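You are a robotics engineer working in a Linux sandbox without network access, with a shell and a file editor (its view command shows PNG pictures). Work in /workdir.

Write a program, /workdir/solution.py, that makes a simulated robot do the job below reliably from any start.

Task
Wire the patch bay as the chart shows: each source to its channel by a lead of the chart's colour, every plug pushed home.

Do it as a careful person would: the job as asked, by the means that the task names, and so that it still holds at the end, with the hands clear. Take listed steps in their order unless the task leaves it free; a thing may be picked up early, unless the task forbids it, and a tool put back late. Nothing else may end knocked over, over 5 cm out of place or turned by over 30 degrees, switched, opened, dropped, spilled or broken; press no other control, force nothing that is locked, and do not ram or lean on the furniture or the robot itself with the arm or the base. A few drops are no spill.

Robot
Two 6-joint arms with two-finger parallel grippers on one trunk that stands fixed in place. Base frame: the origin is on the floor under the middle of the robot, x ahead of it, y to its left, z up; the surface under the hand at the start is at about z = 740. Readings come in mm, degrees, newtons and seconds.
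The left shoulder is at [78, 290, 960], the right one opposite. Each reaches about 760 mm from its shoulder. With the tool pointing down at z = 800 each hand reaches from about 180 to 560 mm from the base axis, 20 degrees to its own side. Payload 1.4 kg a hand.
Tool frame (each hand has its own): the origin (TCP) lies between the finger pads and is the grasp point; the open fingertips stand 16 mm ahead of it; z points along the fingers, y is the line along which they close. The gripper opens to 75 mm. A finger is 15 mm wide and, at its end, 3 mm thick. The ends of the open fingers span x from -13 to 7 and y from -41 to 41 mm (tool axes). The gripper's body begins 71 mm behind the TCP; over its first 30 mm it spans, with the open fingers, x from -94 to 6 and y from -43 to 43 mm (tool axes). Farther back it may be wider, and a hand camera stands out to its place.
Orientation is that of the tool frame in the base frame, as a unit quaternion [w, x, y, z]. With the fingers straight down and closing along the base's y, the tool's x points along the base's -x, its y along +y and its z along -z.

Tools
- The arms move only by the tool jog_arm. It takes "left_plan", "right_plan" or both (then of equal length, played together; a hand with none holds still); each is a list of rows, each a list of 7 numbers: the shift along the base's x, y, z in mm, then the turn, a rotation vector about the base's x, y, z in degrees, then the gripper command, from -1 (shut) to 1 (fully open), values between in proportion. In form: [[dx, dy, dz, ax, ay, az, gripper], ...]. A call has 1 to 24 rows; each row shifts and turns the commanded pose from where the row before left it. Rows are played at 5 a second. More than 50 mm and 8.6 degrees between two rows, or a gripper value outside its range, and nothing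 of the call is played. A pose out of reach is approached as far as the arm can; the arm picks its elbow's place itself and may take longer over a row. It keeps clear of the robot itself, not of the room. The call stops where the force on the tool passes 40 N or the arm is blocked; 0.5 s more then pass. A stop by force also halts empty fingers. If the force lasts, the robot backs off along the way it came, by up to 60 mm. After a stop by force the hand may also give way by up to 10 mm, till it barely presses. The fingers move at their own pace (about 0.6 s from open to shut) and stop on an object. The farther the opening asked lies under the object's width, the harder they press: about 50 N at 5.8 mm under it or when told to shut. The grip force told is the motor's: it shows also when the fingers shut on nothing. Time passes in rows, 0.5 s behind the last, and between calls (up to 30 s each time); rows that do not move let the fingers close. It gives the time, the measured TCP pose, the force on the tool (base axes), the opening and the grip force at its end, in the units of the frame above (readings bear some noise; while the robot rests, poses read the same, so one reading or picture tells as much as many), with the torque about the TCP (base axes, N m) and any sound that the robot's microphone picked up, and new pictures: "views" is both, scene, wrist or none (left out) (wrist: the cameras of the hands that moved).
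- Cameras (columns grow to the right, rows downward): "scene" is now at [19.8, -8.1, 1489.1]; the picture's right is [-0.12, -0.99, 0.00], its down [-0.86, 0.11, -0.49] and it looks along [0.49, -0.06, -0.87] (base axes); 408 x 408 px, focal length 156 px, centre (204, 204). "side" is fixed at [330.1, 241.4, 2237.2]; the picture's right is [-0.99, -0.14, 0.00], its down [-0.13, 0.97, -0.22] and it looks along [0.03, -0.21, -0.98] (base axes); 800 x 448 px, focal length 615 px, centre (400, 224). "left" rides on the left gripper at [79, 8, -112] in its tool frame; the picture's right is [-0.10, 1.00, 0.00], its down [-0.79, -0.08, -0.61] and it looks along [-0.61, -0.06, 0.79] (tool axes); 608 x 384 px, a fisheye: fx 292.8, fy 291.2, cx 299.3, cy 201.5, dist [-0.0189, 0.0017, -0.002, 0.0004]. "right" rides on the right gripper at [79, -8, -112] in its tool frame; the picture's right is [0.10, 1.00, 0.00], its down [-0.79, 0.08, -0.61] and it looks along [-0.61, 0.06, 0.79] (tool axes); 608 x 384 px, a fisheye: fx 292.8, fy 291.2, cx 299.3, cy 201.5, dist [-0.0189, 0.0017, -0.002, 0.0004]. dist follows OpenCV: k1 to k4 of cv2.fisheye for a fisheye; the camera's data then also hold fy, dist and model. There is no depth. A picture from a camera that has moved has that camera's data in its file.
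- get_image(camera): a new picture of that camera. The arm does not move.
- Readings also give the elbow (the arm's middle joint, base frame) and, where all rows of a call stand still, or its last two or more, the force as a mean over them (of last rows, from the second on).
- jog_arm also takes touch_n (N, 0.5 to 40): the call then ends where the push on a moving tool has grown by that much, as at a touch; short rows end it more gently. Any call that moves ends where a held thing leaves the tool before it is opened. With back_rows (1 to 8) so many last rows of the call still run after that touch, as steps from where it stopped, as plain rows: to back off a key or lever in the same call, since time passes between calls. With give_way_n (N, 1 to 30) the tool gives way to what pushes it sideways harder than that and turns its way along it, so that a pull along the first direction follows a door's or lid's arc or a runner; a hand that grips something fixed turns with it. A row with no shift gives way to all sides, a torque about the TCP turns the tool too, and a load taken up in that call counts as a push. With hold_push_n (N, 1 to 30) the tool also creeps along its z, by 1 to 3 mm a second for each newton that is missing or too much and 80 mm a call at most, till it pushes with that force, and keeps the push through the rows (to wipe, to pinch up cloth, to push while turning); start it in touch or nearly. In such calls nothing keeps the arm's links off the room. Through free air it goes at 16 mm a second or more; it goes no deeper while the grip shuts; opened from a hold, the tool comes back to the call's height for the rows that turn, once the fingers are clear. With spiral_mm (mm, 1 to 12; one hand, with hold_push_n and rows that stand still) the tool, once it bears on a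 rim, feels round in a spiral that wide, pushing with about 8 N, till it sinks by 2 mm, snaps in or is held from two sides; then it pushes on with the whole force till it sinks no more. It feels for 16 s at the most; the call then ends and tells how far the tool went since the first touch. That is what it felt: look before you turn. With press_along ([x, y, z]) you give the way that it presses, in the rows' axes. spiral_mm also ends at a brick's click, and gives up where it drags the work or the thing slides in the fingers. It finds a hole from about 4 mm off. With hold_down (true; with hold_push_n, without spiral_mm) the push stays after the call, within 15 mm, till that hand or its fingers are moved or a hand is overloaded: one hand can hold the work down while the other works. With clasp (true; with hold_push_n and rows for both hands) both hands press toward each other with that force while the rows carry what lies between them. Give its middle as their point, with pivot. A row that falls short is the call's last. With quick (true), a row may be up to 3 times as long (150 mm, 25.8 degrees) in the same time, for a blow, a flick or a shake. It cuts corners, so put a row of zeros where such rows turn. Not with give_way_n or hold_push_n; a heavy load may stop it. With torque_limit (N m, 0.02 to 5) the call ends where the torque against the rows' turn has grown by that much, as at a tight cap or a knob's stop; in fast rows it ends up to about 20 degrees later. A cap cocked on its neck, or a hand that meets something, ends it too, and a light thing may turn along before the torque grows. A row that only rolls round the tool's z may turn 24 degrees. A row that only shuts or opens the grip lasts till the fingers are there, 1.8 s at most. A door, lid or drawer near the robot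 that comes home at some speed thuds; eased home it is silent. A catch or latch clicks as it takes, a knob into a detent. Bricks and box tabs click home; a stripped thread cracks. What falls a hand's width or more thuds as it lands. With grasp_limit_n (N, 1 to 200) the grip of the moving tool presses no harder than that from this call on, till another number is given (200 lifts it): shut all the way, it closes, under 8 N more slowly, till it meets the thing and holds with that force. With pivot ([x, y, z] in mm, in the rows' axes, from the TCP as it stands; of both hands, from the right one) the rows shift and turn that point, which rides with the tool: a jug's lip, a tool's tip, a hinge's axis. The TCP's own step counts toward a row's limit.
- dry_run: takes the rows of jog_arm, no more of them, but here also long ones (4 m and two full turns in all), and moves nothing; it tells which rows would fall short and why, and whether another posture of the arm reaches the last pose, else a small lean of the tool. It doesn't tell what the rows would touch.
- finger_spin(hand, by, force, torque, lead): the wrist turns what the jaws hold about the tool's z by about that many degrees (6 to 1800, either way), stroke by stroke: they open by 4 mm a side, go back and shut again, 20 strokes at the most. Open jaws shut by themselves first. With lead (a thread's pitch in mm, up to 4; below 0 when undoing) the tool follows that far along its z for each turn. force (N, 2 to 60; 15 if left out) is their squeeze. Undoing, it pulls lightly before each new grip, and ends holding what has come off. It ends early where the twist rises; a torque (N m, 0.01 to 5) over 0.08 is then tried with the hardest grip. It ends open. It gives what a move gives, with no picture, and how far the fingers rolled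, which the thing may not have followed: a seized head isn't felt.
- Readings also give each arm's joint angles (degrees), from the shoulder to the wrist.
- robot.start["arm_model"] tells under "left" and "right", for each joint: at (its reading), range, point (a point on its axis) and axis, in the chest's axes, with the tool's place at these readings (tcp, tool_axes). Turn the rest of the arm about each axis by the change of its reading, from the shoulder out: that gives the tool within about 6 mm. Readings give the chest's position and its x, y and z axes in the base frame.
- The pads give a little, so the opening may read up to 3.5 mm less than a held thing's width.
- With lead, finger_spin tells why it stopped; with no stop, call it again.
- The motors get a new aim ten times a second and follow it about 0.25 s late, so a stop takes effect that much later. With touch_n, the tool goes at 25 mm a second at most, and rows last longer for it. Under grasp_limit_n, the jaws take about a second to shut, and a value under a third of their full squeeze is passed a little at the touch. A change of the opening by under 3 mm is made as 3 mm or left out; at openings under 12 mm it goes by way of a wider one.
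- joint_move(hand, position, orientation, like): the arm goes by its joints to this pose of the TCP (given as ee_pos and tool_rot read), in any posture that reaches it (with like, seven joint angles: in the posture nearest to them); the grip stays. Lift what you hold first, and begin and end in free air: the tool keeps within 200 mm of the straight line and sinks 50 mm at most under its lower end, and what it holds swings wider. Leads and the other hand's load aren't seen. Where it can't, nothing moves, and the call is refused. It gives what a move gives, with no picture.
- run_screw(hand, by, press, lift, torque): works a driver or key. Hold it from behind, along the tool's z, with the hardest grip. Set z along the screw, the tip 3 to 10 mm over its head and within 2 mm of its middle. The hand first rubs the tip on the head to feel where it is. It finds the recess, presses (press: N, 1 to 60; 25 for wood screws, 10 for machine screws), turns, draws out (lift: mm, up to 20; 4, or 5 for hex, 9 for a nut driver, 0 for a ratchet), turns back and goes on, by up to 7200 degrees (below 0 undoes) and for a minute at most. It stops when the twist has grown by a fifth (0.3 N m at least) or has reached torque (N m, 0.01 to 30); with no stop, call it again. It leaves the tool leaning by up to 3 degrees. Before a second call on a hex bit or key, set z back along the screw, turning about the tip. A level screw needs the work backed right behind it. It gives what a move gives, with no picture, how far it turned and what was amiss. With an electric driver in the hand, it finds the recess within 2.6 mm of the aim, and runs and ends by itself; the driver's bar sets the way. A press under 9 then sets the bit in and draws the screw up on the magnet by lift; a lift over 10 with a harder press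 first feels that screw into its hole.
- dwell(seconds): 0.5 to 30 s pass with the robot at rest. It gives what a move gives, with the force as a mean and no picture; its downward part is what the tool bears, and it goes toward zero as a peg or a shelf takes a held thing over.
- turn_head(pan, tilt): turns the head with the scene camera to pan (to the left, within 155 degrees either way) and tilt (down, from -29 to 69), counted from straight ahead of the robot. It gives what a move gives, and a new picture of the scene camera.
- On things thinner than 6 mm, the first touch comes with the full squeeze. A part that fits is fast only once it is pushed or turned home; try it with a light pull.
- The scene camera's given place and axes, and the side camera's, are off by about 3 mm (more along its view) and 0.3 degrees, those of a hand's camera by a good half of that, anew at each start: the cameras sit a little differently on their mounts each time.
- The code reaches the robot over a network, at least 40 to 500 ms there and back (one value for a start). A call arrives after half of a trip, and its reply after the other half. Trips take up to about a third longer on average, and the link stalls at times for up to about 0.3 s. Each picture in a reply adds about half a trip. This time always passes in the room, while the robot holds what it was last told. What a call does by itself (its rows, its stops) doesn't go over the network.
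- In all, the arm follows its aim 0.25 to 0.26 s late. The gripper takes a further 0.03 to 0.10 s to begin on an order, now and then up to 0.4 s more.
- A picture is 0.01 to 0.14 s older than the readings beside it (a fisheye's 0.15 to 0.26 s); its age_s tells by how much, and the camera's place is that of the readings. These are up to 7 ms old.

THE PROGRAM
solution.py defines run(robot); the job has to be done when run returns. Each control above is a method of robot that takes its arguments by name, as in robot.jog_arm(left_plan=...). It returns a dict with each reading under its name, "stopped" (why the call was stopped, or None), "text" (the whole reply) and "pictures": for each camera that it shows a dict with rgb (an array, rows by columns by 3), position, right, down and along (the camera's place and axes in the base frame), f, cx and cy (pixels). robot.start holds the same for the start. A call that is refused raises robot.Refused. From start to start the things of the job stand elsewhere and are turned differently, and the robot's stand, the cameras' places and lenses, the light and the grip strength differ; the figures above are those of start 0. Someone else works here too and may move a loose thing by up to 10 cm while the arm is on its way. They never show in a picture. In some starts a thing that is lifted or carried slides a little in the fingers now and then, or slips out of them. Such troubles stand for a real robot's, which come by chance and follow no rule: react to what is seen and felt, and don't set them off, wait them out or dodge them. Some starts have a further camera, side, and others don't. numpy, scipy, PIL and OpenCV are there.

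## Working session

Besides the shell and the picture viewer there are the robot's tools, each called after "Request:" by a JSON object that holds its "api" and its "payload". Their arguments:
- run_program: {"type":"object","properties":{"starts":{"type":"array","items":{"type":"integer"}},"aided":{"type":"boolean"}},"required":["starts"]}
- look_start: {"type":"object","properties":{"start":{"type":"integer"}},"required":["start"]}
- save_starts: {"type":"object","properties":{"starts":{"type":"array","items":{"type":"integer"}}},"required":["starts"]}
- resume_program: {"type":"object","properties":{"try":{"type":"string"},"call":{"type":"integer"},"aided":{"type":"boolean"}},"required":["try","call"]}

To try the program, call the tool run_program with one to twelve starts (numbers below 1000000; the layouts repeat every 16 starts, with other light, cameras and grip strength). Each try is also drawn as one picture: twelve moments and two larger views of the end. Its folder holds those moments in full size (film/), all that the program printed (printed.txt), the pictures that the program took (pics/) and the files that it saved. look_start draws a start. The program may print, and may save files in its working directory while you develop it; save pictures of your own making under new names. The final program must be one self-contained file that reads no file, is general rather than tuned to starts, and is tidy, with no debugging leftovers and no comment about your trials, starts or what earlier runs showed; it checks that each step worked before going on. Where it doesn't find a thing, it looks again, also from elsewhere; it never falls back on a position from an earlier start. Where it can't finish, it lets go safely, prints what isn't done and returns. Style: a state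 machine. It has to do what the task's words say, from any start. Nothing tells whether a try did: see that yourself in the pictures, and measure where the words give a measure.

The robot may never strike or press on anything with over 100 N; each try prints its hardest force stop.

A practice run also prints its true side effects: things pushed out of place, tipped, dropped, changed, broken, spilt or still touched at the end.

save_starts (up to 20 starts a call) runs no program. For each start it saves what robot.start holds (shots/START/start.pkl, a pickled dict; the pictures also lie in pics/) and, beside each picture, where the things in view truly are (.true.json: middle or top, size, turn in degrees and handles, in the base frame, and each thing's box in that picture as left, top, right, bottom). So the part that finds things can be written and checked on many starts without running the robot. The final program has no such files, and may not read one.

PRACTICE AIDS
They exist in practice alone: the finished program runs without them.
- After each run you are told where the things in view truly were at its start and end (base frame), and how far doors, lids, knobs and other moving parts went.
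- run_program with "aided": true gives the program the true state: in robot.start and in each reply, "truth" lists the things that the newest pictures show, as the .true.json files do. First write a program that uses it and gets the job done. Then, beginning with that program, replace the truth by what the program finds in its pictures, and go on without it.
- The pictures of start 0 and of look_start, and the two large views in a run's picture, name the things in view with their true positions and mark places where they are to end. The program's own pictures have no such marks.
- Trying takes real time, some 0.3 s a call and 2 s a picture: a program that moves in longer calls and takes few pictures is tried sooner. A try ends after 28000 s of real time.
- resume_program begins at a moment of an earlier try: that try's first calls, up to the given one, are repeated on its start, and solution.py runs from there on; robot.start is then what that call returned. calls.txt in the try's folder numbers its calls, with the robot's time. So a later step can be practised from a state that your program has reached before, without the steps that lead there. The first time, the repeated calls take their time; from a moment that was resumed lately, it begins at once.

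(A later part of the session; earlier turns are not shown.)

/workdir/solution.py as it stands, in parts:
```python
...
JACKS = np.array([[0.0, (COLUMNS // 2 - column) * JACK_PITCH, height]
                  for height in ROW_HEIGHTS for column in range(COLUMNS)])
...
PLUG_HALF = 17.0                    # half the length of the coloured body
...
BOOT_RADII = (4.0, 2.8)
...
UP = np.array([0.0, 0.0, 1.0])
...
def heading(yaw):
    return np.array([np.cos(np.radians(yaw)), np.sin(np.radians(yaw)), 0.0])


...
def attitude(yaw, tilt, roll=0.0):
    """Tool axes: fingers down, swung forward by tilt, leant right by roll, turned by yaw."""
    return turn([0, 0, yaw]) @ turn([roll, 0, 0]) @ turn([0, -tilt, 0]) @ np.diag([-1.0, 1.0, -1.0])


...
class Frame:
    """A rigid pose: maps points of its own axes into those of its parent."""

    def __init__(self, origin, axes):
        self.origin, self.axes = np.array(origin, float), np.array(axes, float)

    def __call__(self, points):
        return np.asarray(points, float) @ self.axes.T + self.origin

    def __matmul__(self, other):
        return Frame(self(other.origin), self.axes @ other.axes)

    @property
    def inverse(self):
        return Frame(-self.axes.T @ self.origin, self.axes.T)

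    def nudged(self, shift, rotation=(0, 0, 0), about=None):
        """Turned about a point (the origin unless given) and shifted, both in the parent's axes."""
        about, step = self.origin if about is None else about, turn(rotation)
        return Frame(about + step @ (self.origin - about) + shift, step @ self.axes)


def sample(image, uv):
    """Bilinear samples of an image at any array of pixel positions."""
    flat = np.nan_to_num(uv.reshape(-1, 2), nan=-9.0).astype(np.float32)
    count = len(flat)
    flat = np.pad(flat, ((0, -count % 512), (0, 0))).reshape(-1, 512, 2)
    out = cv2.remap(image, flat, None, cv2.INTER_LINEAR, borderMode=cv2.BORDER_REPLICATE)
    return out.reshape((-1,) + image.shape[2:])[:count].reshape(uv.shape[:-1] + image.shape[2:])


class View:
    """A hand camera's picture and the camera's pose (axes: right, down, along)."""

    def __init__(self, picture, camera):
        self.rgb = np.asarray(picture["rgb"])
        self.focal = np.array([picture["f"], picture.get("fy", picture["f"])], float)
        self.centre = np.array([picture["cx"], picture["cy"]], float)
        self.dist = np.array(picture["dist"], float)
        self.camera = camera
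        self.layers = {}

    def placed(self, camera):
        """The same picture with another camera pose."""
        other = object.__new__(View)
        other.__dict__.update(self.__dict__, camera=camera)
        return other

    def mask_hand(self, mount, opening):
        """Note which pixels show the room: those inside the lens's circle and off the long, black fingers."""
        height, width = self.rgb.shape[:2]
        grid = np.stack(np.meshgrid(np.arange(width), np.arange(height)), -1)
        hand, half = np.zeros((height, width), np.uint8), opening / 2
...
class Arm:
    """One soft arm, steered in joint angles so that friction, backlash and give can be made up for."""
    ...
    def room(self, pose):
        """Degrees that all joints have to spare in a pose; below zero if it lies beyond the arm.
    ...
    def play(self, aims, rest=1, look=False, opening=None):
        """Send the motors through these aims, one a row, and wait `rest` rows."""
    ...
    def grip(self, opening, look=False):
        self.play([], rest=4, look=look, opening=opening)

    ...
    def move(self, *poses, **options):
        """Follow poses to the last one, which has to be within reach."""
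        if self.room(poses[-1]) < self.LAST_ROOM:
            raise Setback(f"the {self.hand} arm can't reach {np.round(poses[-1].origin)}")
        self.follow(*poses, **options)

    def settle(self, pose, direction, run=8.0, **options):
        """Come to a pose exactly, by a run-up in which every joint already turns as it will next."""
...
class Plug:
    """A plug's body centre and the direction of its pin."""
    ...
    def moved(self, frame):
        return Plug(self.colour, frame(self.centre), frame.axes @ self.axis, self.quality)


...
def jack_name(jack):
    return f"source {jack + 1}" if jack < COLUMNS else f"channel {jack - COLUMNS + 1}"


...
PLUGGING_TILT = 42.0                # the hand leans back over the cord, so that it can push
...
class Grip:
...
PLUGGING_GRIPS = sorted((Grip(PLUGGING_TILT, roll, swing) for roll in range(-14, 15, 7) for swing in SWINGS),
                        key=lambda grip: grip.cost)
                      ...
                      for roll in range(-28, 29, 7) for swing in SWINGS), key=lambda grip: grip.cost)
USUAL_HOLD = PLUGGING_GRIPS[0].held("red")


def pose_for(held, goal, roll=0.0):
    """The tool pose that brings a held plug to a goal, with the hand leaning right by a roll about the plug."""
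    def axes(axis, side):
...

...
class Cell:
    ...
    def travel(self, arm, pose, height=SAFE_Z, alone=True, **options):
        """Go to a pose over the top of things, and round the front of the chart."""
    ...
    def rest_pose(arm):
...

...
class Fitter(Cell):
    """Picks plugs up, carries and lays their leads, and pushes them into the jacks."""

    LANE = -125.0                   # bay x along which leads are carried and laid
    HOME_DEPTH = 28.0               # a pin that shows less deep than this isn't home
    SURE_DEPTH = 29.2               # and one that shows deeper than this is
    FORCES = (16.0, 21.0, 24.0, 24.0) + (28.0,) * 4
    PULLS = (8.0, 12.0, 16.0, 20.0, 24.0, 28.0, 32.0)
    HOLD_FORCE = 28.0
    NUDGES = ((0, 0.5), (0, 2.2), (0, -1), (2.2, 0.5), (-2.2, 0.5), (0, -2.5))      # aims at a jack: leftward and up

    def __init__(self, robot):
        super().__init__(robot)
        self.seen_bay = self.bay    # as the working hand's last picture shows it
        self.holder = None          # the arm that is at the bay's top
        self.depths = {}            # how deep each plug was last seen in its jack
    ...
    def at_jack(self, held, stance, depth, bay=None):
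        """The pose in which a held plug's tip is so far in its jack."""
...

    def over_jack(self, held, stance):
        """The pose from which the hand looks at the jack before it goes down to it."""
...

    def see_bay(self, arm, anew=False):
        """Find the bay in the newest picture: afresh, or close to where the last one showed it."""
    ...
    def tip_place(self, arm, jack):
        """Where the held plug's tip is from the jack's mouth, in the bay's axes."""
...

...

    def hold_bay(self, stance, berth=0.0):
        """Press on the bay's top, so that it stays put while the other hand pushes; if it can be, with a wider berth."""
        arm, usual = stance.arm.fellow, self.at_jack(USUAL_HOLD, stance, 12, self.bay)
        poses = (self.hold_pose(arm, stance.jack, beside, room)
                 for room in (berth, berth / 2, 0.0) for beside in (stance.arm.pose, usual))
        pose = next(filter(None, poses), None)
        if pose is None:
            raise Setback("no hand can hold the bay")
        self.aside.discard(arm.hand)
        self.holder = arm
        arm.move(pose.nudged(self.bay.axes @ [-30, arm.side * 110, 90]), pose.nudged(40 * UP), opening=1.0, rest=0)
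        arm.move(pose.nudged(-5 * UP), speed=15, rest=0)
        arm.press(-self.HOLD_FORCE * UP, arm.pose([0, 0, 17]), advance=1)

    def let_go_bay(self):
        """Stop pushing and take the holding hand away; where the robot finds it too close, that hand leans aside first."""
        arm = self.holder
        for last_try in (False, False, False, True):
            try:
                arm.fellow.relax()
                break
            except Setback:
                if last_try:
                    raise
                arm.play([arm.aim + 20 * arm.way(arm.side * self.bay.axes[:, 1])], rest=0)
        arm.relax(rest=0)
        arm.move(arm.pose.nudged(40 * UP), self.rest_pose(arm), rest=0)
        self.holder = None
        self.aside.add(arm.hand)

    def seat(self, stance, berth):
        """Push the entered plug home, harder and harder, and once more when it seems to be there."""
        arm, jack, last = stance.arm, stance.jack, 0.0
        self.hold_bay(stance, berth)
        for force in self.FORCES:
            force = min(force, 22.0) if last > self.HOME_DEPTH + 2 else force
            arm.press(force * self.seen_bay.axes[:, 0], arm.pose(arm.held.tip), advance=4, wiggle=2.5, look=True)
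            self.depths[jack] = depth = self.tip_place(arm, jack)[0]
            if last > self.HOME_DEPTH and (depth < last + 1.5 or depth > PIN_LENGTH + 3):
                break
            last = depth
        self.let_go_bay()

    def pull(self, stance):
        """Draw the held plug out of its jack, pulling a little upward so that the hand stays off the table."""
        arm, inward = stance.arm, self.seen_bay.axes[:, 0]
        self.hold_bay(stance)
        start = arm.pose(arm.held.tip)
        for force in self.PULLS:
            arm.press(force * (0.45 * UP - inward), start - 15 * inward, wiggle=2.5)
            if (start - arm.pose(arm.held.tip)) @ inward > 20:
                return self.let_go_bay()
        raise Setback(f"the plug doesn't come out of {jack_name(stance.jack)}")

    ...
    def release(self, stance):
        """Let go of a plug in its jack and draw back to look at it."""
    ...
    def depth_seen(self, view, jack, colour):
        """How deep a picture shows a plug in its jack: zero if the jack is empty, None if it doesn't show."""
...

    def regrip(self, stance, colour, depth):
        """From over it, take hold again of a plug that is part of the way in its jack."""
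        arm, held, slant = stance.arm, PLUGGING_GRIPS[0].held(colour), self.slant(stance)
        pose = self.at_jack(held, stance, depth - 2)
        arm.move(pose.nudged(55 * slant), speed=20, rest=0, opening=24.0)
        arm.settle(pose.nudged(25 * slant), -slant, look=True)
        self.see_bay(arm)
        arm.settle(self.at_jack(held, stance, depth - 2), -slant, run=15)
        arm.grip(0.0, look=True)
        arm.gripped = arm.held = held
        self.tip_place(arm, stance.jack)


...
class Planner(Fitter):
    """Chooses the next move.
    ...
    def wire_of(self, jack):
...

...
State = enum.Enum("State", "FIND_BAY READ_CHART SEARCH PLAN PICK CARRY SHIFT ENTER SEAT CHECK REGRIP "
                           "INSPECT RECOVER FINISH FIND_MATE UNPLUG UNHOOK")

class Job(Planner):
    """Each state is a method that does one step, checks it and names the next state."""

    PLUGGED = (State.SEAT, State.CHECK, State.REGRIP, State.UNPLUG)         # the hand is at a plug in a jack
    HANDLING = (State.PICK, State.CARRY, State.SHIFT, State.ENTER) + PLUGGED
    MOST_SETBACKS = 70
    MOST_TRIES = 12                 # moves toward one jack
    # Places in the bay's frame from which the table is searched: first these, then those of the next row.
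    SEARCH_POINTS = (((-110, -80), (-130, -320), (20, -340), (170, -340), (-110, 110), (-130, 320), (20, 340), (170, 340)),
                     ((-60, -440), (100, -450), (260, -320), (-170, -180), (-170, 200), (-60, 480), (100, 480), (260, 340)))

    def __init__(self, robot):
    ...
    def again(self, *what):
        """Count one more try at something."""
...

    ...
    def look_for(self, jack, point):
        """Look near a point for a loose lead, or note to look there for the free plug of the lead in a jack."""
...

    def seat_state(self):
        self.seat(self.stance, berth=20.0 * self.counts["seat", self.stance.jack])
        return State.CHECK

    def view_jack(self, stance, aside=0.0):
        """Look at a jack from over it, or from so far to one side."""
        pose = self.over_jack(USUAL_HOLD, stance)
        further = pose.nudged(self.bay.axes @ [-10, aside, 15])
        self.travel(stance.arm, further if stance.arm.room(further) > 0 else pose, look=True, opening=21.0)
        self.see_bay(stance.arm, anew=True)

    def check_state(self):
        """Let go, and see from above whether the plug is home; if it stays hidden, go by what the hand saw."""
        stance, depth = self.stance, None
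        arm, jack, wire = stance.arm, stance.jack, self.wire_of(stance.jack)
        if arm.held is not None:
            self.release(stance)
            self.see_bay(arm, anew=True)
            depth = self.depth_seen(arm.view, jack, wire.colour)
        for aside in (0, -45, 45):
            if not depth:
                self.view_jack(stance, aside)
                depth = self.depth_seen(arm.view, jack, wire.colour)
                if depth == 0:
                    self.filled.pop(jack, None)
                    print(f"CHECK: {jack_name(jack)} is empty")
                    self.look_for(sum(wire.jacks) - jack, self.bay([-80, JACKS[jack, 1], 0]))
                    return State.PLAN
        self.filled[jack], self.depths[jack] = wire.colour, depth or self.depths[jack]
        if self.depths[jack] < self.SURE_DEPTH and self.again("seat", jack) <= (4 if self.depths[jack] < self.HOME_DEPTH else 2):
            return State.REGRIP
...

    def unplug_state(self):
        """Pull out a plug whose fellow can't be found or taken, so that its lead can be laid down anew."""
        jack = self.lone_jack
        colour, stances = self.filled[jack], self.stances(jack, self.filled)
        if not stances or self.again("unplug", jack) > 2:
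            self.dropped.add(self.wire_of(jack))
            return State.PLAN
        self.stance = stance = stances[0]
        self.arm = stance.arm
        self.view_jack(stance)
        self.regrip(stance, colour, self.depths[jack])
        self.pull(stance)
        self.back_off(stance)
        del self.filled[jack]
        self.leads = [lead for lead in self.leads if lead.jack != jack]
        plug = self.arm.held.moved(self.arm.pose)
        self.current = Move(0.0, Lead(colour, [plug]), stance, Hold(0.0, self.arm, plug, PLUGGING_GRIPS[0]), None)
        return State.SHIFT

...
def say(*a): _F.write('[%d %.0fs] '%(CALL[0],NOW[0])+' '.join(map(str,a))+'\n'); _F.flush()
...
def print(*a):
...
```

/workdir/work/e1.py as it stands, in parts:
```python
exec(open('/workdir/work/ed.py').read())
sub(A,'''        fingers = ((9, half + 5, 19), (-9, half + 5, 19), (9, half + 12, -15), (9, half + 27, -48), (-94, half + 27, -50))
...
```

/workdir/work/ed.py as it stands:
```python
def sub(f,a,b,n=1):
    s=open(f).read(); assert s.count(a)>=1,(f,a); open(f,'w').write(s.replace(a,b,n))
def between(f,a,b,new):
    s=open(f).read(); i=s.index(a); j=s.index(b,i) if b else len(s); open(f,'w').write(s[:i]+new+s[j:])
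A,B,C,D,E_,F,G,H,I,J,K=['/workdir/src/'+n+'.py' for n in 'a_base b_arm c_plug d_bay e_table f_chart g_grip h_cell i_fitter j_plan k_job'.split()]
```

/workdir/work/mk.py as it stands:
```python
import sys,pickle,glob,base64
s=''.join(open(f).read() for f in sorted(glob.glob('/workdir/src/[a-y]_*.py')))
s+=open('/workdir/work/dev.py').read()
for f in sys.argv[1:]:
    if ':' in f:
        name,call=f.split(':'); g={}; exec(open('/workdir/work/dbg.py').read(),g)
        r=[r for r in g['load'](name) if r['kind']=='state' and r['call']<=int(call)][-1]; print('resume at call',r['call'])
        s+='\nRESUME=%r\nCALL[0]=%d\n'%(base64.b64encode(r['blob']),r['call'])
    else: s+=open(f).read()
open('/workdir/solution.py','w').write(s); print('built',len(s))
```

```bash
cd /workdir && cp -r src work/src_v24 && cat > work/e40.py <<'E'
exec(open('/workdir/work/ed.py').read())
sub(G,'''USUAL_HOLD = PLUGGING_GRIPS[0].held("red")
''','''USUAL_HOLD = PLUGGING_GRIPS[0].held("red")
# Where a plug is, in the tool's frame, when the fingers stand just behind its body.
REAR_HOLD = Plug("red", [PLUG_HALF + 23, 0, -2], heading(0)).moved(Frame(np.zeros(3), attitude(0, PLUGGING_TILT)).inverse)
''')
sub(I,'''    FORCES = (16.0, 21.0, 24.0, 24.0) + (28.0,) * 4
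''','''    PUSHES = ((16.0, 2.5), (21.0, 2.5), (24.0, 4.0), (24.0, 1.5), (28.0, 4.0), (28.0, 2.5))     # force and wiggle
    SHOVES = (16.0, 22.0, 26.0, 28.0)
''')
sub(I,'''        arm.move(pose.nudged(self.bay.axes @ [-30, arm.side * 110, 90]), pose.nudged(40 * UP), opening=1.0, rest=0)
''','''        arm.move(*self.way_off(arm, pose)[::-1], opening=1.0, rest=0)
''')
sub(I,'''        arm.move(arm.pose.nudged(40 * UP), self.rest_pose(arm), rest=0)
''','''        arm.move(*self.way_off(arm, arm.pose), self.rest_pose(arm), rest=0)
''')
sub(I,'''    def hold_bay(self, stance, berth=0.0):''','''    def way_off(self, arm, pose):
        """Poses by which a hand leaves the bay's top, away from the other hand."""
        return [pose.nudged(40 * UP), pose.nudged(self.bay.axes @ [-30, arm.side * 110, 90])]

    def hold_bay(self, stance, berth=0.0):''')
between(I,'''        for force in self.FORCES:''','''            self.depths[jack] = depth = self.tip_place''','''        for force, wiggle in self.PUSHES:
            if last > self.HOME_DEPTH + 2:
                force, wiggle = min(force, 22.0), 2.5
            arm.press(force * self.seen_bay.axes[:, 0], arm.pose(arm.held.tip), advance=4, wiggle=wiggle, look=True)
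''')
sub(I,'''    def pull(self, stance):''','''    def shove(self, stance, berth):
        """Push a plug by the rear of its body, with the fingers loose round its boot so that they can't cant it."""
        arm = stance.arm
        self.reach_for(stance, REAR_HOLD, self.depths[stance.jack])
        arm.grip(2 * BOOT_RADII[0] + 0.5)
        arm.held, inward = REAR_HOLD, self.seen_bay.axes[:, 0]
        self.hold_bay(stance, berth)
        arm.press(5.0 * inward, arm.pose(REAR_HOLD.boot), advance=5, rest=0)
        for force in self.SHOVES:
            arm.press(force * inward, arm.pose(REAR_HOLD.boot) + 200 * inward, advance=4, wiggle=2.5)
        self.let_go_bay()

    def pull(self, stance):''')
between(I,'''    def regrip(self''',None,'''    def view_jack(self, stance, aside=0.0):
        """Look at a jack from over it, or with a level hand from so far to one side."""
        pose = self.over_jack(USUAL_HOLD, stance._replace(roll=0) if aside else stance)
        further = pose.nudged(self.bay.axes @ [-10, aside, 15])
        self.travel(stance.arm, further if stance.arm.room(further) > 0 else self.over_jack(USUAL_HOLD, stance),
                    look=True, opening=21.0)
        self.see_bay(stance.arm, anew=True)

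    def reach_for(self, stance, held, depth):
        """Bring the open fingers down to a plug that is so far in its jack."""
        arm, slant = stance.arm, self.slant(stance)
        self.view_jack(stance)
        pose = self.at_jack(held, stance, depth)
        arm.move(pose.nudged(55 * slant), speed=20, rest=0, opening=24.0)
        arm.settle(pose.nudged(25 * slant), -slant, look=True)
        self.see_bay(arm)
        arm.settle(self.at_jack(held, stance, depth), -slant, run=15)

    def regrip(self, stance):
        """Take hold again of a plug that is in its jack."""
        arm, held = stance.arm, PLUGGING_GRIPS[0].held(self.filled[stance.jack])
        self.reach_for(stance, held, self.depths[stance.jack] - 2)
        arm.grip(0.0, look=True)
        arm.gripped = arm.held = held
        self.tip_place(arm, stance.jack)
''')
sub(K,'FIND_MATE UNPLUG UNHOOK")','FIND_MATE UNPLUG UNHOOK SHOVE")')
sub(K,'''    PLUGGED = (State.SEAT, State.CHECK, State.REGRIP, State.UNPLUG)         # the hand is at a plug in a jack''',
'''    PLUGGED = (State.SEAT, State.CHECK, State.SHOVE, State.REGRIP, State.UNPLUG)    # the hand is at a plug in a jack''')
between(K,'''    def seat_state(self):''','''    def unplug_state(self):''','''    @property
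    def berth(self):
        """The room to leave between the hands: more after each push at this jack that wasn't enough."""
        return 20.0 * min(self.counts["seat", self.stance.jack], 2)

    def seat_state(self):
        self.seat(self.stance, self.berth)
        return State.CHECK

    def check_state(self):
        """Let go and see whether the plug is home: from the side if there is doubt, else as the hand last saw it."""
        stance, depth = self.stance, None
        arm, jack, wire = stance.arm, stance.jack, self.wire_of(stance.jack)
        if arm.held is not None:
            self.release(stance)
            self.see_bay(arm, anew=True)
            depth = self.depth_seen(arm.view, jack, wire.colour)
        if stance.roll or not depth or depth < self.SURE_DEPTH:
            for aside in (110, -110, 45, -45):
                self.view_jack(stance, aside)
                seen = self.depth_seen(arm.view, jack, wire.colour)
                if seen is not None:
                    depth = seen
                    break
        if depth == 0:
            self.filled.pop(jack, None)
            print(f"CHECK: {jack_name(jack)} is empty")
            self.look_for(sum(wire.jacks) - jack, self.bay([-80, JACKS[jack, 1], 0]))
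            return State.PLAN
        self.filled[jack], self.depths[jack] = wire.colour, depth or self.depths[jack]
        if self.depths[jack] < self.SURE_DEPTH and self.again("seat", jack) <= (7 if self.depths[jack] < self.HOME_DEPTH else 3):
            return State.SHOVE if self.counts["seat", jack] % 2 else State.REGRIP
        return State.PLAN

    def shove_state(self):
        self.shove(self.stance, self.berth)
        return State.CHECK

    def regrip_state(self):
        self.regrip(self.stance)
        return State.SEAT

''')
sub(K,'''        self.view_jack(stance)
        self.regrip(stance, colour, self.depths[jack])
''','''        self.regrip(stance)
''')
E
python3 work/e40.py && cat > work/x_shove.py <<'E'
# experiment: weak first push, then the shove
_seat=Fitter.seat; _PU=Fitter.PUSHES
def seat(s,stance,berth):
    Fitter.PUSHES=_PU if s.counts['seat',stance.jack] else ((10.0,2.0),)
    _seat(s,stance,berth)
Fitter.seat=seat
_ps=Job.plan_state
def plan_state(s):
    if len(s.filled)>=4: return State.FINISH
    if len(s.filled)==2 and Planner.ROLLS[0][1]==0:
        Planner.ROLLS=((0, 4.0, 0), (22, 4.0, 1), (-22, 4.0, 1), (47, 0.0, 2), (-47, 0.0, 2)); s.known_stances={}
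    return _ps(s)
Job.plan_state=plan_state
_pr=Arm.press; JOB=[None]
_sh=Fitter.shove
def shove(s,st,b): JOB[0]=s; _sh(s,st,b)
Fitter.shove=shove
def press(a,force,point,**k):
    if traceback.extract_stack()[-2].name!='shove': return _pr(a,force,point,**k)
    _pr(a,force,point,**dict(k,look=True)); s=JOB[0]
    try:
        s.see_bay(a); say('SHOVED %.0f'%np.linalg.norm(force),s.seen_bay.inverse(a.pose(REAR_HOLD.centre-17*REAR_HOLD.axis))-JACKS[s.stance.jack]+[64,0,0],'dir',100*(s.seen_bay.axes.T@a.pose.axes@REAR_HOLD.axis)[1:])
    except Setback: say('SHOVED ?')
    if round(np.linalg.norm(force)) in (5,28) and len(s.filled) in (1,3):
        try: a.fellow.play([],rest=0,look=True)
        except Setback: pass
Arm.press=press
CAP=[1100,10]
E
python3 work/mk.py work/x_shove.py && python3 -m py_compile solution.py && python3 -m pyflakes solution.py 2>/dev/null | head; grep -n "FORCES\|view_jack" src/*
```

```text
built 126463
src/i_fitter.py:332:    def view_jack(self, stance, aside=0.0):
src/i_fitter.py:343:        self.view_jack(stance)
src/k_job.py:250:                self.view_jack(stance, aside)
src/k_job.py:298:                self.view_jack(stance)
```

```bash
cd /workdir && cat > work/e41.py <<'E'
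exec(open('/workdir/work/ed.py').read())
between(I,'''    def view_jack(self''','''    def reach_for''','''    def view_jack(self, stance, aside=0.0):
        """Look at a jack from over it; or with a level hand from so far to the left, else as far to the right."""
        arm, over = stance.arm, self.over_jack(USUAL_HOLD, stance)
        pose = self.over_jack(USUAL_HOLD, stance._replace(roll=0)) if aside else over
        poses = (pose.nudged(self.bay.axes @ [-10, y, 15]) for y in (aside, -aside))
        self.travel(arm, next((pose for pose in poses if arm.room(pose) > 0), over), look=True, opening=21.0)
        self.see_bay(arm, anew=True)

''')
E
python3 work/e41.py && python3 work/mk.py work/x_shove.py && python3 -m py_compile solution.py
```

```text
built 126520
```

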